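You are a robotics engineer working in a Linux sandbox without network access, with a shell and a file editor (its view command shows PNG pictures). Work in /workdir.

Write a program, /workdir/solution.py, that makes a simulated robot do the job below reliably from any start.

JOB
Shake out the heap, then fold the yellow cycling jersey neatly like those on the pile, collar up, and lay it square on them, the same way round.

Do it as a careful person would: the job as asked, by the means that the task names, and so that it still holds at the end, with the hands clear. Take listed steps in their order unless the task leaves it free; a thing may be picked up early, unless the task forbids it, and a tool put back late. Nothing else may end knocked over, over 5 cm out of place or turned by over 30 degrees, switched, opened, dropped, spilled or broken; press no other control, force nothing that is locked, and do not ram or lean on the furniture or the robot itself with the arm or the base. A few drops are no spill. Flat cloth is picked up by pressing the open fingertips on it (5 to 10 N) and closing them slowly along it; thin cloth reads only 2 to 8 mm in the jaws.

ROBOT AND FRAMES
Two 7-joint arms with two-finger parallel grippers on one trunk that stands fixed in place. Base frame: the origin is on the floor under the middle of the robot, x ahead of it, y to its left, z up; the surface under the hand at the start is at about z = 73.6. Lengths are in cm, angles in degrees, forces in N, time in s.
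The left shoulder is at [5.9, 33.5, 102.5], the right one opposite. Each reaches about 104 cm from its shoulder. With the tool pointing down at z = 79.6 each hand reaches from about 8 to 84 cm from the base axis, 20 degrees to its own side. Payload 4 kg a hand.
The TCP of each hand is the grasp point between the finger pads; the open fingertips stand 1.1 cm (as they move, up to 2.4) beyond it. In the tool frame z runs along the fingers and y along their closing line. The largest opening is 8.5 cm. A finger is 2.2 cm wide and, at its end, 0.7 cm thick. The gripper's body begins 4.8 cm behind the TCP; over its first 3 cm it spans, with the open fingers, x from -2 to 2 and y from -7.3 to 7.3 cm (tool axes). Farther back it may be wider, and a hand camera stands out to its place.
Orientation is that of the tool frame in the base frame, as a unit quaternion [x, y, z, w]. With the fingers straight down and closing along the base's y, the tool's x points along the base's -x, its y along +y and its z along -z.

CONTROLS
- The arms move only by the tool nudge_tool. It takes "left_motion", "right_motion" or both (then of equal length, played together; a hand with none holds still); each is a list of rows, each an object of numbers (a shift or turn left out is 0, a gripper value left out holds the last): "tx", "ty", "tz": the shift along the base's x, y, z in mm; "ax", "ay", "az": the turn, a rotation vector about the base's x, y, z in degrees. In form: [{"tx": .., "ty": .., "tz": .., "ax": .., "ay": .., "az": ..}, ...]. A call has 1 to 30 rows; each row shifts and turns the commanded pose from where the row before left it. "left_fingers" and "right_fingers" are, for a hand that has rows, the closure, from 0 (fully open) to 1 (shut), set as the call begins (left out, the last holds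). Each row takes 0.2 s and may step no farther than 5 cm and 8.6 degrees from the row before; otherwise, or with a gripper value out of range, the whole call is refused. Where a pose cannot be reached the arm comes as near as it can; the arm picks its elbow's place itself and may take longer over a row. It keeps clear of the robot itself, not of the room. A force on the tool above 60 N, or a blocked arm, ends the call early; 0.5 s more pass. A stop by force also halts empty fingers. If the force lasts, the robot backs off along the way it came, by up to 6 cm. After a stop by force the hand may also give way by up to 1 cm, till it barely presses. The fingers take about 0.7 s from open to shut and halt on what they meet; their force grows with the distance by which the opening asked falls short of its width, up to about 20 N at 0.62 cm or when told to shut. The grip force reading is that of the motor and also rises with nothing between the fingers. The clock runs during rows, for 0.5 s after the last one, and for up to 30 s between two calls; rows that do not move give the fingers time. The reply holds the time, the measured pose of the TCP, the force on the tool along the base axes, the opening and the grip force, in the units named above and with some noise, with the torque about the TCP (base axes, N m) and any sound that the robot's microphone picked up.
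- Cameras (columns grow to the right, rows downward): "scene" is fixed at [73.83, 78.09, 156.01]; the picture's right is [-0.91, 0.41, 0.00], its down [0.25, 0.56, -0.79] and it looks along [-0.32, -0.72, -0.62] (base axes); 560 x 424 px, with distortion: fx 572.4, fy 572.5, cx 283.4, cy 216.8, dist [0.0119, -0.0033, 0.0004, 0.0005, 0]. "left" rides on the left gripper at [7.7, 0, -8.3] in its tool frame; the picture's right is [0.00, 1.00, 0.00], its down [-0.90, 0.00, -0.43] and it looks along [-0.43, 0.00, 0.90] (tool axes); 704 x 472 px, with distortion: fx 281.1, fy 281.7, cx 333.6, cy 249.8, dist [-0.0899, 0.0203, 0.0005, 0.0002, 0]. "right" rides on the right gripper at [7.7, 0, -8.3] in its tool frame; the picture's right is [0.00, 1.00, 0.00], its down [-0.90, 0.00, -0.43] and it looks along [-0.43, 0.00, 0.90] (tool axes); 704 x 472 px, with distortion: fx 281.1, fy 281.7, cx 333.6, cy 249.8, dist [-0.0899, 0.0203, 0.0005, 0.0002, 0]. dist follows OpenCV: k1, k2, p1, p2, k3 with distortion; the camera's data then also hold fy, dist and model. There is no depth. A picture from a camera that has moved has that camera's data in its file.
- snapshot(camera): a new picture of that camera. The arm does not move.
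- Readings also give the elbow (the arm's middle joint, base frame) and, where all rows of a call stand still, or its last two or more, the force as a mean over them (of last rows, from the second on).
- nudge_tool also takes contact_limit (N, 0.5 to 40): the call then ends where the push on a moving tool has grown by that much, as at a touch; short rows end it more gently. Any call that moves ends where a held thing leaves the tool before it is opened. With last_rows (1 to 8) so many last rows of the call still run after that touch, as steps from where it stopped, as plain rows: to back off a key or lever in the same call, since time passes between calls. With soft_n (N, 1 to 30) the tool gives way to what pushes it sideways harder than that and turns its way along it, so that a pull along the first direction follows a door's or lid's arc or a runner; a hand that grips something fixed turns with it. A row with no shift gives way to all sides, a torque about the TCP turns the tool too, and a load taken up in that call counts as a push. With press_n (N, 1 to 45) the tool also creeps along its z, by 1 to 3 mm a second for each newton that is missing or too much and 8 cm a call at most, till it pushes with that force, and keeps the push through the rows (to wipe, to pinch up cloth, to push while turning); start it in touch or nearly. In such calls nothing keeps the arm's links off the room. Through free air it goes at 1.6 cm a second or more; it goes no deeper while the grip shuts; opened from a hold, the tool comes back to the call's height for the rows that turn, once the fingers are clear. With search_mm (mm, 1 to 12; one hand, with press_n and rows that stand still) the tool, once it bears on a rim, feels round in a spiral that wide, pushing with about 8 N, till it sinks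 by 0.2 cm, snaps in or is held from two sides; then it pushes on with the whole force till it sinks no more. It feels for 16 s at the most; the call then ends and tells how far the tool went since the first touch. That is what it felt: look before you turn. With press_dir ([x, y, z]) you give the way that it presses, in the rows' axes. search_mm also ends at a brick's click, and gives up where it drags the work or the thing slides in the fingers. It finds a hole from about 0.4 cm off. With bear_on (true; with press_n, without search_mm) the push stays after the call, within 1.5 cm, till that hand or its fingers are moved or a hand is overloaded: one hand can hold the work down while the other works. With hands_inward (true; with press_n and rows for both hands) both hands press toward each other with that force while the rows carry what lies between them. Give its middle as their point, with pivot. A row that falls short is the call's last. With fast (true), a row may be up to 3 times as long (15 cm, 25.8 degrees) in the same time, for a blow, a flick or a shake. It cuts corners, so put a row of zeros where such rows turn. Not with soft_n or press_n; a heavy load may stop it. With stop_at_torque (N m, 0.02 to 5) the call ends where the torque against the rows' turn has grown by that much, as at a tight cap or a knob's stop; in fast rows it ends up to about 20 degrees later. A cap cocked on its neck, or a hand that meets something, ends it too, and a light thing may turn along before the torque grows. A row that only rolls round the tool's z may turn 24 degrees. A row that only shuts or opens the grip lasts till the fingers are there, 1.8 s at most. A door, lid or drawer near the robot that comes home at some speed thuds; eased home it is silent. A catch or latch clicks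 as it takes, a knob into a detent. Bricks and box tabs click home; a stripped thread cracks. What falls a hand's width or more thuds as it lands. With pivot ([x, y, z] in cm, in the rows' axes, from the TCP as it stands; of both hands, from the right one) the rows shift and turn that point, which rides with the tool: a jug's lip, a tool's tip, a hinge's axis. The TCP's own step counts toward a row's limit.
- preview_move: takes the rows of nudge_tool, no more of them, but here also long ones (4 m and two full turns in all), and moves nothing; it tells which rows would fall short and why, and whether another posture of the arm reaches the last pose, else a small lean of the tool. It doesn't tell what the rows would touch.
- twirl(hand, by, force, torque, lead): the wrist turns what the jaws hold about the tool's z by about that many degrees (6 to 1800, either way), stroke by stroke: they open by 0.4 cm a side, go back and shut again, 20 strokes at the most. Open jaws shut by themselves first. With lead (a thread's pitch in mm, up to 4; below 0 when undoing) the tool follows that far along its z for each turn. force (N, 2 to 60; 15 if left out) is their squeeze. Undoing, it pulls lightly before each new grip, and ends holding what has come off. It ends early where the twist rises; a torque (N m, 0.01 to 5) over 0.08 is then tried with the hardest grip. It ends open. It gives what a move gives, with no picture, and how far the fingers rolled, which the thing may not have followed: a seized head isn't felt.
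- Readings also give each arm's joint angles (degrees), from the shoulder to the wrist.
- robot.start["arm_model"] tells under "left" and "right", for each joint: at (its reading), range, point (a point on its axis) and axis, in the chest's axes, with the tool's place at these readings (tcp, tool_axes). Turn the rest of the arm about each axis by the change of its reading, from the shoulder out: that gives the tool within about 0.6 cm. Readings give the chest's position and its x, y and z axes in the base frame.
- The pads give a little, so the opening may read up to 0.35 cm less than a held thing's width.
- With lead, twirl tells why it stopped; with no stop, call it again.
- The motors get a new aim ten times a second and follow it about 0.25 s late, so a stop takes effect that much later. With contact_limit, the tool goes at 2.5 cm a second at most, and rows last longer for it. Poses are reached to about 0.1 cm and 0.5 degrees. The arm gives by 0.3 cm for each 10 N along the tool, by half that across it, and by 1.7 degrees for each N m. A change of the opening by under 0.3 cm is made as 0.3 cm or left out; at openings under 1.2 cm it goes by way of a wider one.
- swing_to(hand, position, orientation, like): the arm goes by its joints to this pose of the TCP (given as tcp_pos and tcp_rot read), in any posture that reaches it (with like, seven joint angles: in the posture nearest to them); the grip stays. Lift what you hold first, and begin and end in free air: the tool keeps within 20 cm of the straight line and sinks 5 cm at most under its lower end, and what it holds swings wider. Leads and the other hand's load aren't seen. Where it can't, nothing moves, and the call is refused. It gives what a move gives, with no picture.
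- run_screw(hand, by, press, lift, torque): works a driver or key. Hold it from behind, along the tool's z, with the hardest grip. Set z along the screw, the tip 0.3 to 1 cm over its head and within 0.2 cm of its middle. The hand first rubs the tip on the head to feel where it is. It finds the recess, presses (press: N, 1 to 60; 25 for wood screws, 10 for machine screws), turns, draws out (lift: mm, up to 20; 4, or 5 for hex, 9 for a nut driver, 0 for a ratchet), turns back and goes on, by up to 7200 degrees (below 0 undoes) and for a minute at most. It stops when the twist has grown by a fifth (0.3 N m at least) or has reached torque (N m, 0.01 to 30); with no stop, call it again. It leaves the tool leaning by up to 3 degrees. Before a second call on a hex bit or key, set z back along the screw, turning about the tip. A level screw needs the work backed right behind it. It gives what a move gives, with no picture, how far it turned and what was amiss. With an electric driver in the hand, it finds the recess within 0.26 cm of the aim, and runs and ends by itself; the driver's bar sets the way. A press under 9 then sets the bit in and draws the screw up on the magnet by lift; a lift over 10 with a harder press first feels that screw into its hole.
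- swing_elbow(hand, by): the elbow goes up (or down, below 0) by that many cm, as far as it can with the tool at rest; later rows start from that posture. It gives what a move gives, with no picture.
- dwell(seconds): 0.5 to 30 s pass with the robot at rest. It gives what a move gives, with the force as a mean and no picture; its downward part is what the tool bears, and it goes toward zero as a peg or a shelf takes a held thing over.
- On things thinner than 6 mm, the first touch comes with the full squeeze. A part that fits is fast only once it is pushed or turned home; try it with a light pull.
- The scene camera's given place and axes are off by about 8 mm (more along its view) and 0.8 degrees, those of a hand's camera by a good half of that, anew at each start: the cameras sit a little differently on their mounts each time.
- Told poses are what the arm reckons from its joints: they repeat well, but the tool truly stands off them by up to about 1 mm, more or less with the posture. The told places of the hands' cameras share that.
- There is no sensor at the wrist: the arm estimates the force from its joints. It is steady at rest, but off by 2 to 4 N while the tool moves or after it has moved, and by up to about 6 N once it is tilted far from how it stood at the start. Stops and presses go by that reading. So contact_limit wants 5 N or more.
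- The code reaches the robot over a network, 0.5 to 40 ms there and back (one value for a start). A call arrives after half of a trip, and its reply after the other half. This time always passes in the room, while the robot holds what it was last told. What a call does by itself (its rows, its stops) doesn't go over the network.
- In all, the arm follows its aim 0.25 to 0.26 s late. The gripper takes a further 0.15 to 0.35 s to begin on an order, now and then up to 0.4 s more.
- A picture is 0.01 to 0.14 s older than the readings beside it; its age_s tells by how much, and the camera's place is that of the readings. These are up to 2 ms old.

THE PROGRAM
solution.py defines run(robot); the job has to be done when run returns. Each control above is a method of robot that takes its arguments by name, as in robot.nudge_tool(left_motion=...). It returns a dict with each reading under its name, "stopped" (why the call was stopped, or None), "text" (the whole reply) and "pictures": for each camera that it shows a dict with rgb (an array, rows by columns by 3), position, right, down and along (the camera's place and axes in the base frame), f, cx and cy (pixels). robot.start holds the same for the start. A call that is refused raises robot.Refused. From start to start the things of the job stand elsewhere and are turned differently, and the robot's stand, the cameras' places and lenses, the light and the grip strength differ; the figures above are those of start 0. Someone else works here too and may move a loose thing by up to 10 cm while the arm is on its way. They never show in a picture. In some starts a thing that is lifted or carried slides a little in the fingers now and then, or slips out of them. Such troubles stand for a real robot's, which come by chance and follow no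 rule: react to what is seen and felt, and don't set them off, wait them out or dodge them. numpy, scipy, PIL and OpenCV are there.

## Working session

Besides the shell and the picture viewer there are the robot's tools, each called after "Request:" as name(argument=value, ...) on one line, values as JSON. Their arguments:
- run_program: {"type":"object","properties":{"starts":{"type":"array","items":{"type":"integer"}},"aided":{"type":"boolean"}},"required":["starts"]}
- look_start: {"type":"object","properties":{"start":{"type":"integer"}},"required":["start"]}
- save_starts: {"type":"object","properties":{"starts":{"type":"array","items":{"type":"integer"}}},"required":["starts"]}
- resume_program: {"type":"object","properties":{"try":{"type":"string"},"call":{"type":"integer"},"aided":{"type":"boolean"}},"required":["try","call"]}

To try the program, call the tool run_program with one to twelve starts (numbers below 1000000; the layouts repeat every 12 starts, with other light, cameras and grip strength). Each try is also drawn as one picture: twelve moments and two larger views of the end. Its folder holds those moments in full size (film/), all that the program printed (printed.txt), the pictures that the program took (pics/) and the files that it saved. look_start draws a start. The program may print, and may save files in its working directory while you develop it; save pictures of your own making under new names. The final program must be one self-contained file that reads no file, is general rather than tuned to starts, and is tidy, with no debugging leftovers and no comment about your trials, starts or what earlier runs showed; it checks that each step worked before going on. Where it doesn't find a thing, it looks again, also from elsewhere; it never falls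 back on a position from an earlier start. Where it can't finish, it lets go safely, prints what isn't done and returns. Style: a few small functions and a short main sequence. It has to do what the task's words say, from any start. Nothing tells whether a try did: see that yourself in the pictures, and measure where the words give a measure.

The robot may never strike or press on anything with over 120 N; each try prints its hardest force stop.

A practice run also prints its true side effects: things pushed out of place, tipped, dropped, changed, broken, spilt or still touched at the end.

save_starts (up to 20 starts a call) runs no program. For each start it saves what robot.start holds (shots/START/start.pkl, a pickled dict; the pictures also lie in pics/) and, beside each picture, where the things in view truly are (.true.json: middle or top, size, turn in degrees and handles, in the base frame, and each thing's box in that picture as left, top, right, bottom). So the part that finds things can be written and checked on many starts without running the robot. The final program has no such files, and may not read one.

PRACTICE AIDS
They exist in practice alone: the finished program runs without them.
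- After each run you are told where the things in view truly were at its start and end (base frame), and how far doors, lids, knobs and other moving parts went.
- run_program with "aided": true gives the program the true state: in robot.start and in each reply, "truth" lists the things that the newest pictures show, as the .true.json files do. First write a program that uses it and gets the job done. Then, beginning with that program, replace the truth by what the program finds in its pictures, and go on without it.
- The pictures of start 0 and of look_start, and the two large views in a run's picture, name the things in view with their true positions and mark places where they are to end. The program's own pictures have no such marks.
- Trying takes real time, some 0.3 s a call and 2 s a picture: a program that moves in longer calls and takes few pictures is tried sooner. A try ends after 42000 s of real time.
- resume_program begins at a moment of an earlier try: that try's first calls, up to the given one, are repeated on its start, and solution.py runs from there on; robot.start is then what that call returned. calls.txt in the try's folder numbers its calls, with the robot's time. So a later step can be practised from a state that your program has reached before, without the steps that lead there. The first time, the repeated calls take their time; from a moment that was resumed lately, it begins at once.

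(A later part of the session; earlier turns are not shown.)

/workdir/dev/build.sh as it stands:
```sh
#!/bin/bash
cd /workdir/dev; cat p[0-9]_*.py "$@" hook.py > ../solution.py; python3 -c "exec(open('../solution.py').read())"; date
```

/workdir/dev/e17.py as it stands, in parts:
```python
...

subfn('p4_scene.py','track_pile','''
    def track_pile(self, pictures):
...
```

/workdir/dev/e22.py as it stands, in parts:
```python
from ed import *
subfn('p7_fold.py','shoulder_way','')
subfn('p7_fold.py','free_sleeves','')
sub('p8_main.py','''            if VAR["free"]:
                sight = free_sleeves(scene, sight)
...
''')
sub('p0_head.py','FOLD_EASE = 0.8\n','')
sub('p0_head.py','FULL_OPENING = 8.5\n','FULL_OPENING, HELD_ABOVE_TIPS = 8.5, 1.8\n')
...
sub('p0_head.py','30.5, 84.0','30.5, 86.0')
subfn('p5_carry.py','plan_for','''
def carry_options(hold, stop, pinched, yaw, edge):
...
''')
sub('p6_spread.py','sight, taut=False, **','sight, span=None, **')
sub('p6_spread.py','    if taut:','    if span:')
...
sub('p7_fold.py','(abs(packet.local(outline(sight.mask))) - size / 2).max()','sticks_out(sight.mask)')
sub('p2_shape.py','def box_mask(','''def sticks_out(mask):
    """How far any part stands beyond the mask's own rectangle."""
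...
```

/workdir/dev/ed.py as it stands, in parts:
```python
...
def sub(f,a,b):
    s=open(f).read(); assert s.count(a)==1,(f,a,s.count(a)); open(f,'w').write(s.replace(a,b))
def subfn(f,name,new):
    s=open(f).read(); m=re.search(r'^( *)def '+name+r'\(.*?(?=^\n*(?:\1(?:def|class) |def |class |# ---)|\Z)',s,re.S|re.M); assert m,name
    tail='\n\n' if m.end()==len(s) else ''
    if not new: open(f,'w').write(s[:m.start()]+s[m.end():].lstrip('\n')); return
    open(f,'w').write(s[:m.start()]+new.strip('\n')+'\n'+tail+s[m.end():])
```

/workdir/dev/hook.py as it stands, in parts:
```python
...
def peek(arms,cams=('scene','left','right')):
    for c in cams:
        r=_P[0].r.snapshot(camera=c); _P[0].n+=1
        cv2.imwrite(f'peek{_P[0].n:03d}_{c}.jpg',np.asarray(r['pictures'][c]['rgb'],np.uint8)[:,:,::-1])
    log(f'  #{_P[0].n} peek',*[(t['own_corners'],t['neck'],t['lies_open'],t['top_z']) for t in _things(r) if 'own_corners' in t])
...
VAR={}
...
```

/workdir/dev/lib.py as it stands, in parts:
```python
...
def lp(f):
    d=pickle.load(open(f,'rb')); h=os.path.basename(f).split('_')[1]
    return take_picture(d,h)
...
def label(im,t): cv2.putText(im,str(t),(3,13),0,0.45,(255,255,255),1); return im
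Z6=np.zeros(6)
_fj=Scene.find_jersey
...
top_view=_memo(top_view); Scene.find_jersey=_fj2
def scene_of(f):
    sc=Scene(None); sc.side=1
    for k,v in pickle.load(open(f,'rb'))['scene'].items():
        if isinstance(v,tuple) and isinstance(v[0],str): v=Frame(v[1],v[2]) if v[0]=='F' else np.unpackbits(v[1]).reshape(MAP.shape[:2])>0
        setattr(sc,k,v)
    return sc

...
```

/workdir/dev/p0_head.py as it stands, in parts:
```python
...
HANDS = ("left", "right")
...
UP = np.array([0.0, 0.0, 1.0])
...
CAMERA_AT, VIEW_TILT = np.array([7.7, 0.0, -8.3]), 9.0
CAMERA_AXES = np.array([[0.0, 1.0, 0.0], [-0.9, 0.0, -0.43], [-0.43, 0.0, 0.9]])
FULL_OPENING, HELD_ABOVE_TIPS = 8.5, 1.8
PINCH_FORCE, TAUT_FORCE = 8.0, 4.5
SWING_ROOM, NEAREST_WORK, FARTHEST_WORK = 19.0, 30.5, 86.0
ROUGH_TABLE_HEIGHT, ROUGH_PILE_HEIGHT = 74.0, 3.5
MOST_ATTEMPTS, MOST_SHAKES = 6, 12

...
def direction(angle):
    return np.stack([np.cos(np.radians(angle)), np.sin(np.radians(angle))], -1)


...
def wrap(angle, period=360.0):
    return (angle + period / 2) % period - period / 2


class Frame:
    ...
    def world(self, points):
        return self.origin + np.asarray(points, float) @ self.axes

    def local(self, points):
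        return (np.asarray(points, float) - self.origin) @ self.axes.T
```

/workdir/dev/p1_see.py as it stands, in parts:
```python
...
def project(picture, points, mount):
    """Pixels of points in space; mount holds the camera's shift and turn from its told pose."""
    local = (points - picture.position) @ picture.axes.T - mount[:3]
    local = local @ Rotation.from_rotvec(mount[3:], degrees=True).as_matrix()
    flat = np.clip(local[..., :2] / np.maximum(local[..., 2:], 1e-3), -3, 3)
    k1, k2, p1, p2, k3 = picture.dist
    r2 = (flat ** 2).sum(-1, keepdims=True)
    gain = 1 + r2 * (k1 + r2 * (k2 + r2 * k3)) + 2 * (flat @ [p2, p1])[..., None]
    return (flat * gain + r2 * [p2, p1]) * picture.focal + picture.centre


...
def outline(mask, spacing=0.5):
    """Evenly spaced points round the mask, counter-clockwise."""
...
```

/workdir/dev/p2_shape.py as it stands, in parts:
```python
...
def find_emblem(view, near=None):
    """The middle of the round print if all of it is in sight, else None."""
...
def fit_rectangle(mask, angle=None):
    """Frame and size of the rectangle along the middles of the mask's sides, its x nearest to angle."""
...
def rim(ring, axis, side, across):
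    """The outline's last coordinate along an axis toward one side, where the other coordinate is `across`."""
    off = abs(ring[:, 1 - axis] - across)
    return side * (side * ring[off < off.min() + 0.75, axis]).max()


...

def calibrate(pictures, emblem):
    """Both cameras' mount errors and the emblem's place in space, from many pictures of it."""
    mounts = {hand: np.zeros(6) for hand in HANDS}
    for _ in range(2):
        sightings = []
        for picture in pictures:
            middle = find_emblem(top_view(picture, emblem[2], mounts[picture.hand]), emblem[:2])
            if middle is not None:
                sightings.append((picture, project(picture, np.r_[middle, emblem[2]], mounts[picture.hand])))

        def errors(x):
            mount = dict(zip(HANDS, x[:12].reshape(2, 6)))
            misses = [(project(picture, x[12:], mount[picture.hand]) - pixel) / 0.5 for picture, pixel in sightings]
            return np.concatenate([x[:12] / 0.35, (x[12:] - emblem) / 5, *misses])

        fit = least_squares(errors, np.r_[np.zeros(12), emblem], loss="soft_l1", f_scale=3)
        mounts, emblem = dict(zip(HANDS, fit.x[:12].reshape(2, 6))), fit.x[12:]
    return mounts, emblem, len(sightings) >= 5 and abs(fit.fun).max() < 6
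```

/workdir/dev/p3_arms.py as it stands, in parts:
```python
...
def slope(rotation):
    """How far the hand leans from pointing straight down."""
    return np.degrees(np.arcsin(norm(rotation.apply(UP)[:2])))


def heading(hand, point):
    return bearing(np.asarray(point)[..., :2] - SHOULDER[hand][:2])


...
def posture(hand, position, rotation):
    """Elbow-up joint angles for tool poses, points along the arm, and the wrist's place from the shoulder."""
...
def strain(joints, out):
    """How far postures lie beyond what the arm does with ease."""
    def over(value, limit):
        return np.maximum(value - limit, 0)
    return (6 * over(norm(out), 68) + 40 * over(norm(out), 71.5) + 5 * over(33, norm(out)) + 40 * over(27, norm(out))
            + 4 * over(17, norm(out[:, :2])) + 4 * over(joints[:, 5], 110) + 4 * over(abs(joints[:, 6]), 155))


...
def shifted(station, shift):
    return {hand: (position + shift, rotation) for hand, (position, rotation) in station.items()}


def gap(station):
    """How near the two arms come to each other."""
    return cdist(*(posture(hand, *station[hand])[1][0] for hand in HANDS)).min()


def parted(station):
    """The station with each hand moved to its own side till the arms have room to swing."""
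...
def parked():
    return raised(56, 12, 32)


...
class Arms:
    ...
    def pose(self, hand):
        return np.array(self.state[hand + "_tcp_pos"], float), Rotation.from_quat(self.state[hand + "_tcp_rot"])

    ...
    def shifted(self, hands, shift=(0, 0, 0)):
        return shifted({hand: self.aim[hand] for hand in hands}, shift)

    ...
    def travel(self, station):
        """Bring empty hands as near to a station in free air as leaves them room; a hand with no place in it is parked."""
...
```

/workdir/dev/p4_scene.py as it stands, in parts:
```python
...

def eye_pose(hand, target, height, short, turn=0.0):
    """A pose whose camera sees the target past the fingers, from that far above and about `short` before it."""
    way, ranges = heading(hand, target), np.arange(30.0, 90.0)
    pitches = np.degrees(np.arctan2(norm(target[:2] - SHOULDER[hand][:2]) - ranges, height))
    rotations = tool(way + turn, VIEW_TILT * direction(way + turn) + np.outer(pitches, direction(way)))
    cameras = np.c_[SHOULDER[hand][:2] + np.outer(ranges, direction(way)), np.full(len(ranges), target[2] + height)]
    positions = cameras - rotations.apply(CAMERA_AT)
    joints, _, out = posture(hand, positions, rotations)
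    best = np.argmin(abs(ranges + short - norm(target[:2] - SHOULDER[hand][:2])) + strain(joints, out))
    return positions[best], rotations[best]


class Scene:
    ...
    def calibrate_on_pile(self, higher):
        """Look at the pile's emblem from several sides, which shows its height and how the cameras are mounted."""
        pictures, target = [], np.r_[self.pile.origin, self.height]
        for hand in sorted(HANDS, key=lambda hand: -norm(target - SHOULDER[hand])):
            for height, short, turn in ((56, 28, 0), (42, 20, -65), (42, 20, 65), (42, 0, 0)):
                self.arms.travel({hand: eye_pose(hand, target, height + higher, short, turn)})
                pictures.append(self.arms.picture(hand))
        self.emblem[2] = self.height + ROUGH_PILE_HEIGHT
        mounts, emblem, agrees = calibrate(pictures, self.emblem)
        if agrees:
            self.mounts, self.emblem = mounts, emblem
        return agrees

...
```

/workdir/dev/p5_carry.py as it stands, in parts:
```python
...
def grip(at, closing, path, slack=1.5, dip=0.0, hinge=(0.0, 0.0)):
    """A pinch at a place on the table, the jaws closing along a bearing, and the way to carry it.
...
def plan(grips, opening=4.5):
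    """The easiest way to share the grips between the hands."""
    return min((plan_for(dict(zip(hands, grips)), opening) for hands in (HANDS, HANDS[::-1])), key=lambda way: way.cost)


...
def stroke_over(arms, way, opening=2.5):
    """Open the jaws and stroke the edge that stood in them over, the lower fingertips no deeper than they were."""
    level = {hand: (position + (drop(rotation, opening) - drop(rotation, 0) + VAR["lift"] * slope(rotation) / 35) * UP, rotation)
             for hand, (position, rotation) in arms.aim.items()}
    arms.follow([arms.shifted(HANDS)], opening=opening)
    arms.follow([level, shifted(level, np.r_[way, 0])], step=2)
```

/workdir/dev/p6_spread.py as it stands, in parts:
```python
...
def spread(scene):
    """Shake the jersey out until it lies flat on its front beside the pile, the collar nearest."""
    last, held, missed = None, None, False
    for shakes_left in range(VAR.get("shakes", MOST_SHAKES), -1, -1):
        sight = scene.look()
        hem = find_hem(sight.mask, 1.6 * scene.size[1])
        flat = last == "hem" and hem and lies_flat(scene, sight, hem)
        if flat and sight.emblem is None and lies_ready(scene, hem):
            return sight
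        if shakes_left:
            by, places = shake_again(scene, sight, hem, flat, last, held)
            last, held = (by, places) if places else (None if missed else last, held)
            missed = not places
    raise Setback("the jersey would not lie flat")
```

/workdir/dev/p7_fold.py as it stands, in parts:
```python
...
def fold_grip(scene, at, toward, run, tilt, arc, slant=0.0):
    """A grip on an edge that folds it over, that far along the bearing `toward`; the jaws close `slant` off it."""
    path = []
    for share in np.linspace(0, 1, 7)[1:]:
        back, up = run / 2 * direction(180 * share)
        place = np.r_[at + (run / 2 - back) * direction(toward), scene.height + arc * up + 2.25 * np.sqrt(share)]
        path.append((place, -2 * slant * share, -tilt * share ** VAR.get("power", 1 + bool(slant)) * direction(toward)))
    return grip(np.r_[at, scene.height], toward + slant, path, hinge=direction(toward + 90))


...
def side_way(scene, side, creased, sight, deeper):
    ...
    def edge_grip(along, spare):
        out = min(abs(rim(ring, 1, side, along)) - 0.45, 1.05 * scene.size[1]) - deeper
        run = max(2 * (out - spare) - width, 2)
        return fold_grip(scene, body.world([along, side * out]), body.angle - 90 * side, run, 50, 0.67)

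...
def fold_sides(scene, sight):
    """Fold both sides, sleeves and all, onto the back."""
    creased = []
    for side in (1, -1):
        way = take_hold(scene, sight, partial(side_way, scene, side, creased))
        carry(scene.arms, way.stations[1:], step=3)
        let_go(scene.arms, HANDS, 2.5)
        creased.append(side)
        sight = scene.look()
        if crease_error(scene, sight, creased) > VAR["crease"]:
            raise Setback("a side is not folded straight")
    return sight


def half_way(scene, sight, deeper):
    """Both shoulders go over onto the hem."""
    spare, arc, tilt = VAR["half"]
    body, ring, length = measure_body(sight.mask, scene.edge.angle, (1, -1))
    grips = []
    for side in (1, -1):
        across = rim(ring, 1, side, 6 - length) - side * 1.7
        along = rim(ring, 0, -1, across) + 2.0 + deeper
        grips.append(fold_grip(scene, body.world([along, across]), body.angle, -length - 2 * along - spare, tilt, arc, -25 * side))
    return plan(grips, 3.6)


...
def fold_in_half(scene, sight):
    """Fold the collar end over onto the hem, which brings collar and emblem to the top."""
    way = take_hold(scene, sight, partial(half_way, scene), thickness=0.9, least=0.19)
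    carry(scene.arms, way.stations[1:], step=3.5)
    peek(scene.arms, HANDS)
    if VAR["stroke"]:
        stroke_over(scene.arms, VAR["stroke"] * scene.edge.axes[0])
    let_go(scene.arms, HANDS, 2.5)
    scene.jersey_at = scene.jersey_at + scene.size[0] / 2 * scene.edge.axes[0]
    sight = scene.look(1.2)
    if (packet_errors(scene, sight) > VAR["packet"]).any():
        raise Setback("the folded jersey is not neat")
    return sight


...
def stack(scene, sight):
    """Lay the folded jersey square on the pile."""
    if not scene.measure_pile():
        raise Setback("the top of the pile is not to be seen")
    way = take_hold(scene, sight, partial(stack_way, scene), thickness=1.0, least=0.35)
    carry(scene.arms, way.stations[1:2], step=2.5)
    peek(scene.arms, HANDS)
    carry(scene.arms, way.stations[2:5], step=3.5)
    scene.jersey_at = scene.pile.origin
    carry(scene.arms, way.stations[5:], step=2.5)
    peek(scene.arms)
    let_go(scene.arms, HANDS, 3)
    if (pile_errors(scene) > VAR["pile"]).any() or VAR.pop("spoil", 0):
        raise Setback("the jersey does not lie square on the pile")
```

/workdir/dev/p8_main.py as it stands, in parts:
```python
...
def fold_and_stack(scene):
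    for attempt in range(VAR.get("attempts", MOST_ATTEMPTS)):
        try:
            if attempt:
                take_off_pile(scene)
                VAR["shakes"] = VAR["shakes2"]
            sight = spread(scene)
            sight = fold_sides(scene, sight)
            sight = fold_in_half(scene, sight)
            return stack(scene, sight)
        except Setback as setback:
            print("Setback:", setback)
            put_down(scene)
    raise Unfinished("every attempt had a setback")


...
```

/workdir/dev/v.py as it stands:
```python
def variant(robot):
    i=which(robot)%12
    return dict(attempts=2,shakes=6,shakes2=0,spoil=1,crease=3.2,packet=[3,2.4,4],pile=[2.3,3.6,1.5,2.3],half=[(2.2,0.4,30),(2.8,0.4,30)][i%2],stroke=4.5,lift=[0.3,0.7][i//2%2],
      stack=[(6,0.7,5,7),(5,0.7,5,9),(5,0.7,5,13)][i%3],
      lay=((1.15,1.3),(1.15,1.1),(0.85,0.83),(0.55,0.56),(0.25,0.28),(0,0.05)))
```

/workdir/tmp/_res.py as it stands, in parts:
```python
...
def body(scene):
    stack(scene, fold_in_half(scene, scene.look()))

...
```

```bash
cd /workdir/dev; for s in 24 25 26 27 28 29 30 31 32 33 34 35; do echo -n "$s: "; grep "snap right" ../runs/022_start$s/log.txt | sed -n 's/.*\], \([0-9.]*\), [0-9.]*)$/\1/p' | uniq | tr '\n' ' '; echo; done; sed -n '/#73 /,/#82 /p' ../runs/022_start25/log.txt | cut -c1-170 | sed 's/ q=.*//'; cat ed.py; cat t12.py fake.py | head -80
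```

```text
24: 0.17 0.34 0.55 0.64 0.93 0.73 0.57 0.3 0.29 0.32 
25: 0.17 0.33 0.53 0.21 
26: 0.17 0.33 0.59 0.91 0.74 0.53 0.28 0.35 
27: 0.17 0.35 0.64 0.69 0.91 0.69 0.55 0.28 0.26 0.4 
28: 0.17 0.45 0.73 0.91 0.72 0.53 0.28 0.27 0.32 
29: 0.17 0.36 0.65 0.71 0.91 0.73 0.55 0.29 0.28 0.34 
30: 0.17 0.39 0.61 0.71 0.91 0.74 0.56 0.29 0.28 0.33 
31: 0.17 0.41 0.52 0.71 0.92 0.73 0.53 0.29 0.39 
32: 0.17 0.4 0.61 0.92 0.73 0.53 0.27 0.35 
33: 0.17 0.32 0.63 0.67 0.93 0.73 0.5 0.26 0.27 0.35 
34: 0.17 0.35 0.57 0.55 0.88 0.72 0.53 0.29 0.24 
35: 0.17 0.37 0.49 0.76 0.89 0.72 0.56 0.31 0.21 
  #73 snap right ([[32.9, 35.0, 74.9], [56.1, 16.4, 76.9], [36.9, -5.5, 76.0], [69.2, 20.6, 74.2]], [56.8, -4.7, 74.2], 0.53, 77.8)
  #74 [1082s t=198.5] nudge_tool {'left_motion': 6, 'right_motion': 6, 'left_fingers': 0.47058823529411764, 'right_fingers': 0.47058823529411764}  
      left: [66.31, 20.18, 76.78] w=4.51 F=[1.6, 2.8, -1.1]
      right: [40.4, -9.05, 76.86] w=4.51 F=[-0.6, -0.8, -0.8]
  #75 [1102s t=199.8] nudge_tool {'left_motion': 4, 'right_motion': 4, 'press_n': 8.0}  
      left: [66.44, 20.1, 76.42] w=4.54 F=[1.8, 2.5, 9.2]
      right: [40.47, -8.98, 76.59] w=4.61 F=[-2.1, -1.9, 8.8]
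  #76 [1237s t=205.3] nudge_tool {'left_motion': 1, 'right_motion': 1, 'press_n': 8.0, 'left_fingers': 1.0, 'right_fingers': 1.0}  
      left: [66.56, 20.12, 76.67] w=0.58 F=[1.8, 1.9, 8.0]
      right: [40.55, -8.87, 76.86] w=0.7 F=[-1.3, -0.3, 8.2]
  #77 [1299s t=209.0] nudge_tool {'left_motion': 15, 'right_motion': 15}  
      left: [77.41, 34.61, 119.36] w=0.51 F=[2.2, 2.3, -1.2]
      right: [80.7, -5.19, 119.39] w=0.64 F=[-1.0, 2.1, -0.5]
> pull_taut (after #77)
  #78 [1347s t=212.1] nudge_tool {'left_motion': 2, 'contact_limit': 4.5} STOP stopped in row 2 (left hand): the force on the tool changed by as much as was asked; the co
      left: [76.95, 40.13, 119.44] w=0.0 F=[3.1, 2.4, -1.2]
  #79 [1357s t=213.0] nudge_tool {'left_motion': 1, 'right_motion': 1}  
      left: [77.16, 38.09, 119.42] w=0.0 F=[2.0, 3.8, -1.0]
      right: [80.68, -4.98, 119.37] w=0.64 F=[0.7, 2.1, 1.6]
!  pull_taut Setback('the cloth slipped out of the jaws')
!  open_out Setback('the cloth slipped out of the jaws')
!  spread Setback('the cloth slipped out of the jaws')
> put_down (after #79)
  #80 [1421s t=217.4] nudge_tool {'left_motion': 15, 'right_motion': 15}  
      left: [45.63, 54.56, 82.94] w=0.0 F=[2.0, 4.6, -1.5]
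      right: [49.23, 11.39, 83.0] w=0.64 F=[-2.0, 3.7, -0.2]
  #81 [1449s t=219.1] nudge_tool {'left_motion': 1, 'right_motion': 1, 'left_fingers': 0.0, 'right_fingers': 0.0}  
      left: [45.62, 54.56, 82.95] w=8.51 F=[2.0, 4.8, -1.5]
      right: [49.22, 11.42, 82.99] w=8.51 F=[-1.5, 3.3, -0.5]
  #82 [1468s t=220.6] nudge_tool {'left_motion': 3, 'right_motion': 3}  
import re
def sub(f,a,b):
    s=open(f).read(); assert s.count(a)==1,(f,a,s.count(a)); open(f,'w').write(s.replace(a,b))
def subfn(f,name,new):
    s=open(f).read(); m=re.search(r'^( *)def '+name+r'\(.*?(?=^\n*(?:\1(?:def|class) |def |class |# ---)|\Z)',s,re.S|re.M); assert m,name
    tail='\n\n' if m.end()==len(s) else ''
    if not new: open(f,'w').write(s[:m.start()]+s[m.end():].lstrip('\n')); return
    open(f,'w').write(s[:m.start()]+new.strip('\n')+'\n'+tail+s[m.end():])
# dry run from the folds on, with run 014's pictures
import sys; sys.argv=['x','31']
src=open('fake.py').read().split("d=f'../runs/010")[0].replace("lib.left_behind=lambda *a:np.zeros(2); ","")
exec(src)
fs=sorted(glob.glob('../runs/014_start31/snap*')); g=lambda *n:[f for k in n for f in fs if f'snap{k:03d}' in f]
r=R(g(109,110,128,129,148,149,169,170,37,193,193,193,193))
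sc=scene_of(g(110)[0]); sc.arms=Arms(r)
si=sc.look(); si=fold_sides(sc,si); si=fold_in_half(sc,si); stack(sc,si); peek=lambda a:0; print('ok')
"""dry run of the program against stored pictures with a kinematic stand-in"""
from lib import *
import lib
from looks import pairs
exec(open('v.py').read()); S=int(sys.argv[1]); which=lambda r:S
lib.VAR=variant(None); lib.peek=lambda *a:None; lib.has_moved=lambda *a:False; lib.VAR.update(trials=0,crease=9)
def report(way):
    print('  cost',round(way.cost),{h:x.at[:2].round(1).tolist() for h,x in way.holds.items()},'gap',[round(gap(s)) for s in way.stations] if len(way.hands)>1 else '')
    for st in (way.stations[0],way.stations[-1]):
        print('     ',*[f"{h[0]} {p.round().astype(int).tolist()} z={(r.apply(UP)[:2]*57).round().astype(int).tolist()} yaw={round(bearing(r.apply([1,0,0])))} d={norm(posture(h,p,r)[2][0]):.0f} |" for h,(p,r) in st.items()])
def w(n):
    f=getattr(lib,n)
    def g(*a,**k):
        if n!='plan': print(n)
        r=f(*a,**k)
        if n=='plan': report(r)
        elif 'error' in n or n=='lies_flat': print('  =',np.round(r*1.,1))
        return r
    setattr(lib,n,g)
for n in 'plan draw_out open_out lay_by_hem side_way half_way stack_way put_down take_off_pile crease_error packet_errors pile_errors lies_flat'.split(): w(n)
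class R:
    class Refused(Exception): pass
    def __init__(s,files): s.start=pickle.load(open(f'../shots/{S}/start.pkl','rb')); s.st={k:v for k,v in s.start.items() if k!='pictures'}; s.f=list(files); s.st['stopped']=None
    def snapshot(s,camera):
        if not s.f: sys.exit()
        d=pickle.load(open(s.f.pop(0),'rb')); return dict(pictures={camera:list(d['pictures'].values())[0]})
    def dwell(s,seconds): return dict(s.st)
    def swing_to(s,hand,position,orientation,like): s.st[hand+'_tcp_pos'],s.st[hand+'_tcp_rot']=position,orientation; return dict(s.st)
    def nudge_tool(s,**k):
        for h in HANDS:
            for r in k.get(h+'_motion',[]):
                v=np.array(list(r.values())); assert k.get('fast') or norm(v[:3])<=50 and norm(v[3:])<=8.6
                s.st[h+'_tcp_pos']=s.st[h+'_tcp_pos']+v[:3]/10; s.st[h+'_tcp_rot']=(Rotation.from_rotvec(v[3:],degrees=True)*Rotation.from_quat(s.st[h+'_tcp_rot'])).as_quat()
            if k.get('contact_limit')==6 and h+'_motion' in k: s.st[h+'_tcp_pos'][2]=scene_of(fs[14]).height+fingertip(8.5)
            if h+'_fingers' in k: s.st[h+'_gripper_width']=max(.4,8.5*(1-k[h+'_fingers']))
            s.st[h+'_ft_force']=[0,0,k.get('press_n',0)]
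        return dict(s.st)
d=f'../runs/010_start{S}'; fs=sorted(glob.glob(d+'/snap*'))
def lk(d): return [p for p in pairs(d) if lp(p[0]).position[2]>107]
L=lk(d)[1:]
if S==12: L=L[:5]+[lk('../runs/011_start12')[i] for i in (3,6)]+[lk('../runs/013_start12')[1]]*2+[('../runs/013_start12/snap227_right_.pkl',)]
lib.run(R(fs[:10]+[fs[9]]+[f for p in L for f in p]))
```

```bash
cd /workdir/dev; cat > e23.py <<'E'
from ed import *
sub('p1_see.py','''mount holds the camera's shift and turn from its told pose."""''','''mount holds the camera's shift, turn and change of focal length from those told."""''')
sub('p1_see.py','mount[3:], degrees','mount[3:6], degrees')
sub('p1_see.py','* picture.focal + picture.centre','* picture.focal * (1 + mount[6]) + picture.centre')
sub('p0_head.py','FULL_OPENING, HELD','MOUNT_SPREAD = np.array([0.35, 0.35, 0.5, 0.35, 0.35, 0.35, 0.02])\nFULL_OPENING, HELD')
subfn('p2_shape.py','calibrate','''
def calibrate(pictures, emblem):
    """Both cameras' mount errors and the emblem's place in space, from many pictures of it, and whether these agree."""
    mounts = {hand: 0 * MOUNT_SPREAD for hand in HANDS}
    for _ in range(2):
        sightings = []
        for picture in pictures:
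            middle = find_emblem(top_view(picture, emblem[2], mounts[picture.hand]), emblem[:2])
            if middle is not None:
                sightings.append((picture, project(picture, np.r_[middle, emblem[2]], mounts[picture.hand])))

        def errors(x):
            mount = dict(zip(HANDS, x[3:].reshape(2, -1) * MOUNT_SPREAD))
            misses = [(project(picture, x[:3], mount[picture.hand]) - pixel) / 0.5 for picture, pixel in sightings]
            return np.concatenate([(x[:3] - emblem) / 5, x[3:], *misses])

        fit = least_squares(errors, np.r_[emblem, np.zeros(2 * len(MOUNT_SPREAD))], loss="soft_l1", f_scale=3)
        emblem, mounts = fit.x[:3], dict(zip(HANDS, fit.x[3:].reshape(2, -1) * MOUNT_SPREAD))
    return mounts, emblem, len(sightings) >= 7 and abs(fit.fun).max() < 6
''')
sub('p4_scene.py','np.zeros(6)','0 * MOUNT_SPREAD')
sub('p4_scene.py','''            for height, short, turn in ((56, 28, 0), (42, 20, -65), (42, 20, 65), (42, 0, 0)):
                self.arms.travel({hand: eye_pose(hand, target, height + higher, short, turn)})
''','''            across = np.r_[direction(heading(hand, target) + 90), 0]
            for height, short, turn, aside in CALIBRATION_VIEWS:
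                self.arms.travel({hand: eye_pose(hand, target + aside * across, height + higher, short, turn)})
''')
sub('p4_scene.py','def eye_pose(','CALIBRATION_VIEWS = ((56, 28, 0, 0), (42, 20, 0, 24), (42, 20, 0, -24), (42, 20, -65, 0), (42, 20, 65, 0), (42, 0, 0, 0))\n\n\ndef eye_pose(')
sub('p5_carry.py','VAR["lift"] * slope(rotation) / 35','slope(rotation) / 70')
sub('p6_spread.py','VAR.get("shakes", MOST_SHAKES)','MOST_SHAKES')
sub('p7_fold.py','VAR.get("power", 1 + bool(slant))','(2 if slant else 1)')
sub('p7_fold.py','VAR["crease"]','CREASE_LIMIT')
sub('p7_fold.py','    spare, arc, tilt = VAR["half"]\n','')
sub('p7_fold.py','''        grips.append(fold_grip(scene, body.world([along, across]), body.angle, -length - 2 * along - spare, tilt, arc, -25 * side))''','''        run = -length - 2 * along - 2.2
        grips.append(fold_grip(scene, body.world([along, across]), body.angle, run, tilt=30, arc=0.4, slant=-25 * side))''')
sub('p7_fold.py','run, 50, 0.67)','run, tilt=50, arc=0.67)')
sub('p7_fold.py','''    peek(scene.arms, HANDS)
    if VAR["stroke"]:
        stroke_over(scene.arms, VAR["stroke"] * scene.edge.axes[0])
''','''    stroke_over(scene.arms, 4.5 * scene.edge.axes[0])
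''')
sub('p7_fold.py','VAR["packet"]','PACKET_LIMITS')
sub('p0_head.py','MOST_ATTEMPTS,','CREASE_LIMIT, PACKET_LIMITS, PILE_LIMITS = 3.0, (1.8, 1.5, 2.2), (2.3, 3.5, 1.4, 2.3)\nMOST_ATTEMPTS,')
subfn('p7_fold.py','stack_way','''
def stack_path(scene, packet, held, reach, side):
    """The way of a place on the folded jersey that lifts the length `reach` behind it and trails it onto the pile."""
    turn, top = wrap(scene.pile.angle - packet.angle), scene.emblem[2] + 0.8
    lift = [(np.r_[packet.world(held - [back * reach, 0]), level + up * reach], 0, [lean, -side * STACK_DIP] @ packet.axes)
            for back, up, level, lean in ((0.33, 0.42, scene.height, 0), (0.5, 0.85, scene.height, 25), (0.7, 1.3, top, 25))]
    lay = [(np.r_[scene.pile.world(held - [back * reach - 0.3, 0]), top + up * reach], turn,
            [25 * min(up, 1), -side * max(38 - 70 * up, STACK_DIP)] @ scene.pile.axes)
           for back, up in ((1.15, 1.3), (1.15, 1.1), (0.85, 0.83), (0.55, 0.56), (0.25, 0.28), (0, 0.05))]
    return lift + lay


def stack_way(scene, sight, deeper):
    """The folded jersey is taken by both sides of its collar end. A hand that leans holds it farther back and goes lower."""
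    packet, size = fit_rectangle(sight.mask, scene.edge.angle)
    ring, along, grips = packet.local(outline(sight.mask)), size[0] / 2 - 5, []
    if sight.emblem is not None:
        along = min(along, packet.local(sight.emblem)[0] + 12.3)
    for side in (1, -1):
        at = np.array([along, rim(ring, 1, side, along) - side * (1.8 + deeper)])
        path = stack_path(scene, packet, at - [0, 0.3 * side], size[0] / 2 + along, side)
        grips.append(grip(np.r_[packet.world(at), scene.height], packet.angle - 90 * side, path,
                          dip=STACK_DIP, hinge=packet.axes[0]))
    way = plan(grips, 5 + 2 * deeper)
    for hand, station in product(HANDS, way.stations[2:-1]):
        lean = way.stations[0][hand][1].apply(UP)[:2] @ packet.axes[0]
        station.update(shifted({hand: station[hand]}, -4.5 * max(lean - 0.15, 0) * UP))
    return way
''')
sub('p0_head.py','PINCH_FORCE, TAUT','STACK_DIP = 9.0\nPINCH_FORCE, TAUT')
sub('p7_fold.py','''step=2.5)
    peek(scene.arms, HANDS)
''','''step=2.5)
''')
sub('p7_fold.py','    peek(scene.arms)\n','')
sub('p7_fold.py','VAR["pile"]).any() or VAR.pop("spoil", 0)','PILE_LIMITS).any()')
sub('p8_main.py','VAR.get("attempts", MOST_ATTEMPTS)','MOST_ATTEMPTS')
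sub('p8_main.py','                VAR["shakes"] = VAR["shakes2"]\n','')
E
python3 e23.py; grep -n "VAR\|peek" p[0-9]_*.py
sed -i 's/^        setattr(sc,k,v)/        if k=="mounts": v={h:np.r_[m,0][:7] for h,m in v.items()}\n        setattr(sc,k,v)/' lib.py
ls -d ../runs/022_start* | xargs -P2 -n1 python3 t32.py | cut -c1-70
cat > t35.py <<'E'
# calibration views: reach, and where the emblem falls in the picture
from lib import *
for d in sorted(glob.glob('../runs/022_start*')):
    F=sorted(glob.glob(d+'/snap*')); sc=scene_of(F[16]); target=np.r_[sc.pile.origin,sc.height]; p=lp(F[5]); s=d[-2:]
    for hand in HANDS:
        across=np.r_[direction(heading(hand,target)+90),0]
        for height,short,turn,aside in CALIBRATION_VIEWS[1:3]:
            pos,rot=eye_pose(hand,target+aside*across,height,short,turn); st=parted({**parked(),hand:(pos,rot)}); pos2=st[hand][0]
            p.position=pos2+rot.apply(CAMERA_AT); p.axes=rot.apply(CAMERA_AXES); j,_,o=posture(hand,pos2,rot)
            s+=f' | {hand[0]} {pos2.round().astype(int)} px {project(p,sc.emblem,np.zeros(7)).round().astype(int)} gap {gap(st):.0f} s{strain(j,o)[0]:.0f}'
    print(s)
E
python3 t35.py
```

```text
24 bottom [-0.7] top [ 0.3] R-L [-0.4 -0.5 -0.7 -1.0  0.0]  l  10>[ 36
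26 bottom [-0.6] top [ 0.9] R-L [ 0.5  0.5  0.4  0.2  0.0]  l  35>[ 55
27 bottom [-2.2] top [ 0.8] R-L [-0.4 -0.3 -0.1  0.2  1.5]  l  10>[ 37
28 bottom [-1.4] top [ 0.4] R-L [-0.2 -0.3 -0.6 -1.0  0.1]  l   5>[ 30
29 bottom [-1.8] top [-0.1] R-L [-0.4 -0.3 -0.5 -0.5  0.8]  l   5>[ 31
30 bottom [-1.1] top [ 0.1] R-L [-0.2 -0.1 -0.2 -0.4  0.5]  l  15>[ 40
31 bottom [-0.7] top [ 0.5] R-L [ 0.1 -0.0  0.2  0.2  1.1]  l   0>[ 27
32 bottom [ 0.1] top [ 0.5] R-L [-0.2 -0.3 -0.4 -0.6  0.0]  l   5>[ 31
33 bottom [-0.1] top [-0.0] R-L [-0.2 -0.3 -0.5 -0.7  0.3]  l   5>[ 32
34 bottom [-0.3] top [ 0.5] R-L [ 0.2  0.1  0.0 -0.1  0.2]  l   0>[ 26
35 bottom [ 0.6] top [ 0.6] R-L [ 0.0 -0.1 -0.0  0.0  0.2]  l  -0>[ 25
24 | l [ 51   5 104] px [510 238] gap 57 s0 | l [ 24 -17 104] px [207 221] gap 25 s0 | r [ 31 -11 104] px [460 261] gap 51 s0 | r [ 39 -41 104] px [186 272] gap 67 s0
25 | l [ 52  -2 105] px [511 233] gap 53 s0 | l [ 23 -22 105] px [207 217] gap 21 s0 | r [ 33 -15 105] px [462 268] gap 56 s0 | r [ 36 -46 105] px [193 275] gap 66 s0
26 | l [ 64 -13 105] px [509 226] gap 53 s0 | l [ 35 -35 105] px [201 214] gap 26 s0 | r [ 45 -23 105] px [474 249] gap 66 s0 | r [ 41 -54 105] px [188 251] gap 67 s0
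27 | l [ 45  17 105] px [497 250] gap 62 s0 | l [ 22  -6 105] px [206 235] gap 33 s0 | r [ 24  -5 105] px [454 241] gap 43 s0 | r [ 40 -31 105] px [170 263] gap 67 s0
28 | l [ 53   6 104] px [507 236] gap 59 s0 | l [ 28 -16 104] px [206 221] gap 28 s0 | r [ 33 -11 104] px [463 252] gap 52 s0 | r [ 40 -40 104] px [183 263] gap 67 s0
29 | l [ 47  10 105] px [500 245] gap 59 s0 | l [ 22 -11 105] px [205 231] gap 28 s0 | r [ 27  -8 106] px [453 250] gap 47 s1 | r [ 38 -36 106] px [175 271] gap 67 s1
30 | l [ 53   5 104] px [498 240] gap 58 s0 | l [ 27 -18 104] px [198 230] gap 27 s0 | r [ 33 -11 104] px [456 245] gap 53 s0 | r [ 40 -41 104] px [173 264] gap 67 s0
31 | l [ 52 -22 106] px [512 225] gap 43 s0 | l [ 19 -22 106] px [233 114] gap 20 s0 | r [ 37 -29 106] px [468 279] gap 67 s0 | r [ 25 -59 106] px [206 275] gap 60 s0
32 | l [ 47   1 104] px [508 239] gap 52 s0 | l [ 18 -17 104] px [206 223] gap 20 s0 | r [ 27 -12 104] px [449 274] gap 50 s0 | r [ 34 -44 104] px [193 290] gap 66 s0
33 | l [ 50  -3 106] px [506 236] gap 52 s0 | l [ 20 -20 106] px [208 210] gap 20 s0 | r [ 31 -16 106] px [453 269] gap 55 s0 | r [ 34 -47 106] px [191 284] gap 65 s0
34 | l [ 48  -6 104] px [510 236] gap 49 s0 | l [ 17 -19 104] px [211 194] gap 19 s0 | r [ 30 -17 105] px [449 280] gap 55 s0 | r [ 31 -49 105] px [199 294] gap 64 s0
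35 | l [ 52 -12 106] px [513 230] gap 48 s0 | l [ 20 -21 106] px [220 164] gap 20 s0 | r [ 34 -21 106] px [461 277] gap 61 s0 | r [ 30 -52 106] px [200 281] gap 62 s0
```

```bash
cd /workdir/dev; cat > e24.py <<'E'
from ed import *
sub('p4_scene.py','''            across = np.r_[direction(heading(hand, target) + 90), 0]
            for height, short, turn, aside in CALIBRATION_VIEWS:
                self.arms.travel({hand: eye_pose(hand, target + aside * across, height + higher, short, turn)})
''','''            outward = np.r_[direction(heading(hand, target)), 0]
            for height, short, turn, off_centre in CALIBRATION_VIEWS:
                self.arms.travel({hand: eye_pose(hand, target - off_centre * outward, height + higher, short, turn)})
''')
sub('p4_scene.py','((56, 28, 0, 0), (42, 20, 0, 24), (42, 20, 0, -24), (42, 20, -65, 0), (42, 20, 65, 0), (42, 0, 0, 0))','((56, 28, 0, 0), (42, 20, -65, 0), (42, 0, -65, 22), (42, 0, 65, 22), (42, 20, 65, 0), (42, 0, 0, 0))')
sub('t35.py','heading(hand,target)+90','heading(hand,target)+180'); sub('t35.py','[1:3]','[2:4]')
E
python3 e24.py; python3 t35.py; sed -i 's/lib.VAR=variant(None); //; s/; lib.VAR.update(trials=0,crease=9)/; lib.CREASE_LIMIT=9; lib.PACKET_LIMITS=99/; s/^exec(open(.v.py.).read()); //' fake.py; python3 t12.py 2>&1 | tail -8; ./build.sh; grep -c VAR ../solution.py
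```

```text
24 | l [ 39   1 106] px [213  77] gap 44 s0 | l [ 31  -6 106] px [474 134] gap 33 s0 | r [ 30 -21 107] px [206 125] gap 57 s0 | r [ 33 -32 107] px [452  97] gap 67 s0
25 | l [ 40  -5 107] px [212  76] gap 40 s0 | l [ 31 -12 107] px [475 134] gap 29 s0 | r [ 31 -25 107] px [210 120] gap 62 s0 | r [ 32 -37 107] px [452 104] gap 67 s0
26 | l [ 49 -14 106] px [222  86] gap 44 s0 | l [ 40 -21 106] px [462 132] gap 30 s0 | r [ 39 -32 107] px [213 114] gap 67 s0 | r [ 37 -43 107] px [452 108] gap 67 s0
27 | l [ 34  13 107] px [215  87] gap 51 s0 | l [ 26   5 107] px [466 129] gap 41 s0 | r [ 26 -15 107] px [193 133] gap 49 s0 | r [ 32 -25 107] px [456  79] gap 60 s0
28 | l [ 42   1 106] px [213  79] gap 47 s0 | l [ 34  -6 106] px [473 133] gap 35 s0 | r [ 30 -21 106] px [206 123] gap 56 s0 | r [ 33 -32 106] px [452  97] gap 67 s0
29 | l [ 37   7 107] px [216  87] gap 47 s0 | l [ 28  -1 107] px [466 130] gap 37 s0 | r [ 28 -18 108] px [196 134] gap 53 s0 | r [ 32 -29 108] px [454  82] gap 64 s0
30 | l [ 42   1 106] px [217  93] gap 46 s0 | l [ 33  -7 106] px [462 126] gap 34 s0 | r [ 31 -22 106] px [197 132] gap 57 s0 | r [ 33 -33 106] px [454  83] gap 67 s0
31 | l [ 38 -21 107] px [219  80] gap 30 s0 | l [ 27 -25 107] px [467 134] gap 19 s0 | r [ 31 -38 108] px [217 109] gap 67 s0 | r [ 27 -48 108] px [453 118] gap 67 s0
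32 | l [ 35  -2 106] px [212  78] gap 39 s0 | l [ 25  -8 106] px [474 133] gap 30 s0 | r [ 29 -23 107] px [210 132] gap 59 s0 | r [ 31 -34 107] px [446  96] gap 67 s0
33 | l [ 38  -6 107] px [214  83] gap 38 s0 | l [ 28 -12 107] px [470 131] gap 28 s0 | r [ 30 -26 108] px [208 129] gap 63 s0 | r [ 31 -37 108] px [449  96] gap 67 s0
34 | l [ 35  -8 106] px [212  78] gap 35 s0 | l [ 25 -13 106] px [473 133] gap 25 s0 | r [ 30 -27 107] px [216 130] gap 65 s0 | r [ 30 -38 107] px [443 102] gap 67 s0
35 | l [ 39 -14 108] px [211  76] gap 35 s0 | l [ 29 -19 108] px [476 134] gap 23 s0 | r [ 31 -31 109] px [214 119] gap 67 s0 | r [ 30 -42 109] px [450 110] gap 67 s0
  = [0.8 0.7 0.4]
stack_way
  cost 17 {'left': [64.2, 11.5], 'right': [66.0, -6.5]} gap [21, 20, 21, 21, 17, 16, 23, 22, 26, 31]
      l [64, 12, 77] z=[1, -9] yaw=6 d=60 | r [66, -7, 77] z=[-1, 9] yaw=6 d=65 |
      l [52, -40, 82] z=[5, -42] yaw=-5 d=67 | r [50, -60, 82] z=[6, 33] yaw=-10 d=61 |
pile_errors
  = [1.2 2.2 0.9 0.6]
ok
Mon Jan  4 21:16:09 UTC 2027
3
```

Request:
run_program(starts=[40,41,42,43,44,45,46,47,48,49,50,51])

```text
start 40: the program ran to its end; ended at 2288 s after 985 calls; force stops 0; side effects: none; picture: runs/023_start40/film.png
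truly, at the start (base frame, cm): yellow cycling jersey middle [58.0, 5.3, 76.9], its own corners (two of the hem, then the upper outer ends) [[62.9, 1.0, 73.5], [56.4, 3.4, 73.5], [54.3, 15.2, 73.5], [60.4, 9.2, 73.4]], the middle of its top edge [59.3, 7.7, 81.0], 17% lying open; folded yellow jersey middle [54.5, -20.7, 76.5], turned -89.0 degrees; folded yellow jersey middle [55.4, -20.8, 74.4], turned -91.0 degrees
truly, at the end (base frame, cm): yellow cycling jersey middle [53.1, -21.8, 78.8], its own corners (two of the hem, then the upper outer ends) [[65.7, -17.0, 78.8], [64.9, -24.9, 78.8], [49.9, -25.6, 78.3], [50.6, -12.3, 78.5]], the middle of its top edge [64.0, -20.9, 78.5], 29% lying open
Setback: the jersey does not lie square on the pile
Setback: the folded jersey is not neat
Setback: the cloth slipped out of the jaws
Setback: the cloth slipped out of the jaws
Setback: the jersey would not lie flat
The jersey is folded and lies on the pile.

start 41: the program ran to its end; ended at 453 s after 190 calls; force stops 0; side effects: none; picture: runs/023_start41/film.png
truly, at the start (base frame, cm): yellow cycling jersey middle [53.8, 15.2, 78.2], its own corners (two of the hem, then the upper outer ends) [[58.3, 10.5, 74.8], [52.0, 13.5, 74.8], [50.9, 25.4, 74.8], [56.5, 18.8, 74.8]], the middle of its top edge [55.3, 17.5, 82.3], 17% lying open; folded yellow jersey middle [48.3, -15.5, 77.8], turned -98.0 degrees; folded yellow jersey middle [49.3, -15.9, 75.7], turned -100.0 degrees
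truly, at the end (base frame, cm): yellow cycling jersey middle [46.8, -15.6, 80.3], its own corners (two of the hem, then the upper outer ends) [[60.1, -15.0, 80.6], [57.7, -21.2, 79.8], [46.2, -17.4, 79.9], [43.5, -6.9, 80.4]], the middle of its top edge [56.3, -14.4, 80.3], 29% lying open
The jersey is folded and lies on the pile.

start 42: the program ran to its end; ended at 482 s after 202 calls; force stops 0; side effects: none; picture: runs/023_start42/film.png
truly, at the start (base frame, cm): yellow cycling jersey middle [55.8, 7.6, 77.2], its own corners (two of the hem, then the upper outer ends) [[56.9, 1.2, 73.8], [53.4, 7.1, 73.8], [59.1, 17.7, 73.8], [60.1, 9.1, 73.8]], the middle of its top edge [58.2, 8.7, 81.3], 17% lying open; folded yellow jersey middle [54.1, -21.9, 76.8], turned -107.0 degrees; folded yellow jersey middle [55.0, -22.4, 74.7], turned -109.0 degrees
truly, at the end (base frame, cm): yellow cycling jersey middle [52.7, -22.3, 79.2], its own corners (two of the hem, then the upper outer ends) [[67.7, -20.4, 78.6], [62.8, -29.0, 79.9], [50.3, -22.3, 78.9], [51.6, -14.0, 78.8]], the middle of its top edge [61.9, -25.0, 78.5], 28% lying open
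The jersey is folded and lies on the pile.

start 43: the program ran to its end; ended at 453 s after 189 calls; force stops 0; side effects: none; picture: runs/023_start43/film.png
truly, at the start (base frame, cm): yellow cycling jersey middle [55.6, -24.4, 78.4], its own corners (two of the hem, then the upper outer ends) [[59.9, -29.3, 75.0], [53.8, -26.1, 75.0], [53.2, -14.1, 75.0], [58.5, -20.9, 75.0]], the middle of its top edge [57.2, -22.2, 82.5], 17% lying open; folded yellow jersey middle [44.7, -49.1, 78.0], turned -99.0 degrees; folded yellow jersey middle [45.7, -49.3, 75.9], turned -102.0 degrees
truly, at the end (base frame, cm): yellow cycling jersey middle [43.6, -49.4, 80.3], its own corners (two of the hem, then the upper outer ends) [[57.6, -46.8, 80.4], [55.4, -55.1, 79.9], [40.5, -55.8, 79.9], [40.2, -45.8, 79.7]], the middle of its top edge [54.2, -50.0, 80.3], 28% lying open
The jersey is folded and lies on the pile.

start 44: the program ran to its end; ended at 444 s after 186 calls; force stops 0; side effects: none; picture: runs/023_start44/film.png
truly, at the start (base frame, cm): yellow cycling jersey middle [55.3, 1.7, 76.5], its own corners (two of the hem, then the upper outer ends) [[59.4, -3.3, 73.2], [53.4, 0.1, 73.2], [53.1, 12.1, 73.2], [58.2, 5.1, 73.1]], the middle of its top edge [56.8, 3.8, 80.6], 17% lying open; folded yellow jersey middle [43.0, -25.5, 76.1], turned -94.0 degrees; folded yellow jersey middle [44.0, -25.0, 74.0], turned -97.0 degrees
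truly, at the end (base frame, cm): yellow cycling jersey middle [41.5, -25.2, 78.5], its own corners (two of the hem, then the upper outer ends) [[54.8, -21.7, 78.4], [53.1, -30.7, 78.9], [37.3, -30.0, 79.0], [38.3, -17.4, 78.0]], the middle of its top edge [52.0, -26.1, 77.7], 28% lying open
The jersey is folded and lies on the pile.

start 45: the program ran to its end; ended at 431 s after 184 calls; force stops 0; side effects: none; picture: runs/023_start45/film.png
truly, at the start (base frame, cm): yellow cycling jersey middle [54.8, -1.1, 78.4], its own corners (two of the hem, then the upper outer ends) [[57.1, -7.2, 75.1], [52.5, -2.0, 75.1], [56.0, 9.4, 75.1], [58.7, 1.3, 75.0]], the middle of its top edge [57.0, 0.4, 82.5], 17% lying open; folded yellow jersey middle [46.4, -30.0, 78.0], turned -101.0 degrees; folded yellow jersey middle [47.4, -30.4, 76.0], turned -103.0 degrees
truly, at the end (base frame, cm): yellow cycling jersey middle [45.0, -29.9, 80.3], its own corners (two of the hem, then the upper outer ends) [[58.7, -28.5, 80.6], [56.4, -36.7, 80.3], [42.9, -32.4, 80.0], [40.9, -19.1, 80.4]], the middle of its top edge [55.3, -31.0, 79.7], 30% lying open
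The jersey is folded and lies on the pile.

start 46: the program ran to its end; ended at 442 s after 185 calls; force stops 0; side effects: none; picture: runs/023_start46/film.png
truly, at the start (base frame, cm): yellow cycling jersey middle [53.2, -7.3, 76.9], its own corners (two of the hem, then the upper outer ends) [[56.6, -12.8, 73.5], [51.1, -8.5, 73.5], [52.6, 3.3, 73.5], [56.7, -4.3, 73.5]], the middle of its top edge [55.1, -5.4, 81.0], 17% lying open; folded yellow jersey middle [42.4, -32.1, 76.5], turned -99.0 degrees; folded yellow jersey middle [43.3, -32.5, 74.4], turned -102.0 degrees
truly, at the end (base frame, cm): yellow cycling jersey middle [41.2, -32.3, 78.8], its own corners (two of the hem, then the upper outer ends) [[55.1, -29.6, 79.0], [52.2, -36.3, 78.8], [39.6, -37.6, 78.4], [37.7, -22.5, 78.4]], the middle of its top edge [51.3, -33.1, 78.9], 28% lying open
The jersey is folded and lies on the pile.

start 47: the program ran to its end; ended at 436 s after 187 calls; force stops 0; side effects: none; picture: runs/023_start47/film.png
truly, at the start (base frame, cm): yellow cycling jersey middle [54.0, -13.8, 78.5], its own corners (two of the hem, then the upper outer ends) [[56.6, -19.7, 75.1], [51.8, -14.7, 75.1], [54.8, -3.2, 75.1], [57.8, -11.2, 75.1]], the middle of its top edge [56.2, -12.1, 82.6], 17% lying open; folded yellow jersey middle [46.3, -38.0, 78.1], turned -94.0 degrees; folded yellow jersey middle [47.2, -37.7, 76.0], turned -97.0 degrees
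truly, at the end (base frame, cm): yellow cycling jersey middle [44.8, -37.9, 80.5], its own corners (two of the hem, then the upper outer ends) [[59.2, -33.7, 79.5], [56.4, -43.9, 80.7], [42.7, -40.2, 80.4], [43.1, -29.9, 80.1]], the middle of its top edge [54.3, -38.8, 80.2], 28% lying open
The jersey is folded and lies on the pile.

start 48: the program ran to its end; ended at 440 s after 185 calls; force stops 0; side effects: none; picture: runs/023_start48/film.png
truly, at the start (base frame, cm): yellow cycling jersey middle [53.4, 10.8, 77.1], its own corners (two of the hem, then the upper outer ends) [[54.0, 4.3, 73.7], [50.9, 10.6, 73.7], [57.4, 20.7, 73.7], [57.8, 12.1, 73.7]], the middle of its top edge [55.9, 11.7, 81.2], 17% lying open; folded yellow jersey middle [50.5, -21.5, 76.7], turned -86.0 degrees; folded yellow jersey middle [51.4, -20.9, 74.6], turned -89.0 degrees
truly, at the end (base frame, cm): yellow cycling jersey middle [49.3, -21.4, 79.1], its own corners (two of the hem, then the upper outer ends) [[61.4, -15.9, 78.8], [61.9, -26.5, 79.3], [46.3, -25.9, 78.3], [47.9, -10.5, 78.7]], the middle of its top edge [59.9, -22.3, 78.3], 29% lying open
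The jersey is folded and lies on the pile.

start 49: the program ran to its end; ended at 434 s after 186 calls; force stops 0; side effects: none; picture: runs/023_start49/film.png
truly, at the start (base frame, cm): yellow cycling jersey middle [60.5, 2.0, 77.5], its own corners (two of the hem, then the upper outer ends) [[65.4, -2.2, 74.2], [58.9, 0.1, 74.2], [56.5, 11.9, 74.2], [62.8, 5.9, 74.1]], the middle of its top edge [61.7, 4.4, 81.6], 17% lying open; folded yellow jersey middle [49.8, -29.1, 77.1], turned -90.0 degrees; folded yellow jersey middle [50.7, -29.0, 75.0], turned -92.0 degrees
truly, at the end (base frame, cm): yellow cycling jersey middle [48.9, -29.1, 79.5], its own corners (two of the hem, then the upper outer ends) [[62.1, -24.6, 79.6], [61.8, -33.2, 79.2], [46.7, -33.7, 78.8], [43.4, -23.7, 79.4]], the middle of its top edge [59.1, -28.2, 78.7], 29% lying open
The jersey is folded and lies on the pile.

start 50: the program ran to its end; ended at 453 s after 189 calls; force stops 0; side effects: none; picture: runs/023_start50/film.png
truly, at the start (base frame, cm): yellow cycling jersey middle [65.1, -15.5, 77.4], its own corners (two of the hem, then the upper outer ends) [[67.7, -21.4, 74.1], [62.8, -16.5, 74.1], [65.7, -4.9, 74.1], [68.8, -12.9, 74.0]], the middle of its top edge [67.2, -13.8, 81.6], 17% lying open; folded yellow jersey middle [62.6, -40.8, 77.1], turned -95.0 degrees; folded yellow jersey middle [63.5, -40.5, 75.0], turned -98.0 degrees
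truly, at the end (base frame, cm): yellow cycling jersey middle [61.3, -41.0, 79.4], its own corners (two of the hem, then the upper outer ends) [[74.2, -37.8, 79.1], [73.7, -46.3, 79.1], [59.3, -44.6, 78.6], [57.9, -31.4, 79.3]], the middle of its top edge [71.3, -42.7, 79.6], 27% lying open
The jersey is folded and lies on the pile.

start 51: the program ran to its end; ended at 460 s after 185 calls; force stops 0; side effects: none; picture: runs/023_start51/film.png
truly, at the start (base frame, cm): yellow cycling jersey middle [62.7, 18.5, 77.7], its own corners (two of the hem, then the upper outer ends) [[66.5, 13.2, 74.4], [60.7, 17.1, 74.4], [61.2, 29.0, 74.4], [65.9, 21.8, 74.3]], the middle of its top edge [64.4, 20.6, 81.8], 17% lying open; folded yellow jersey middle [48.0, -8.3, 77.3], turned -94.0 degrees; folded yellow jersey middle [48.9, -8.3, 75.2], turned -96.0 degrees
truly, at the end (base frame, cm): yellow cycling jersey middle [46.5, -8.0, 79.8], its own corners (two of the hem, then the upper outer ends) [[59.6, -3.3, 79.7], [57.3, -12.5, 79.5], [43.6, -12.7, 79.2], [42.0, 0.4, 79.3]], the middle of its top edge [56.8, -8.4, 79.2], 27% lying open
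The jersey is folded and lies on the pile.
```

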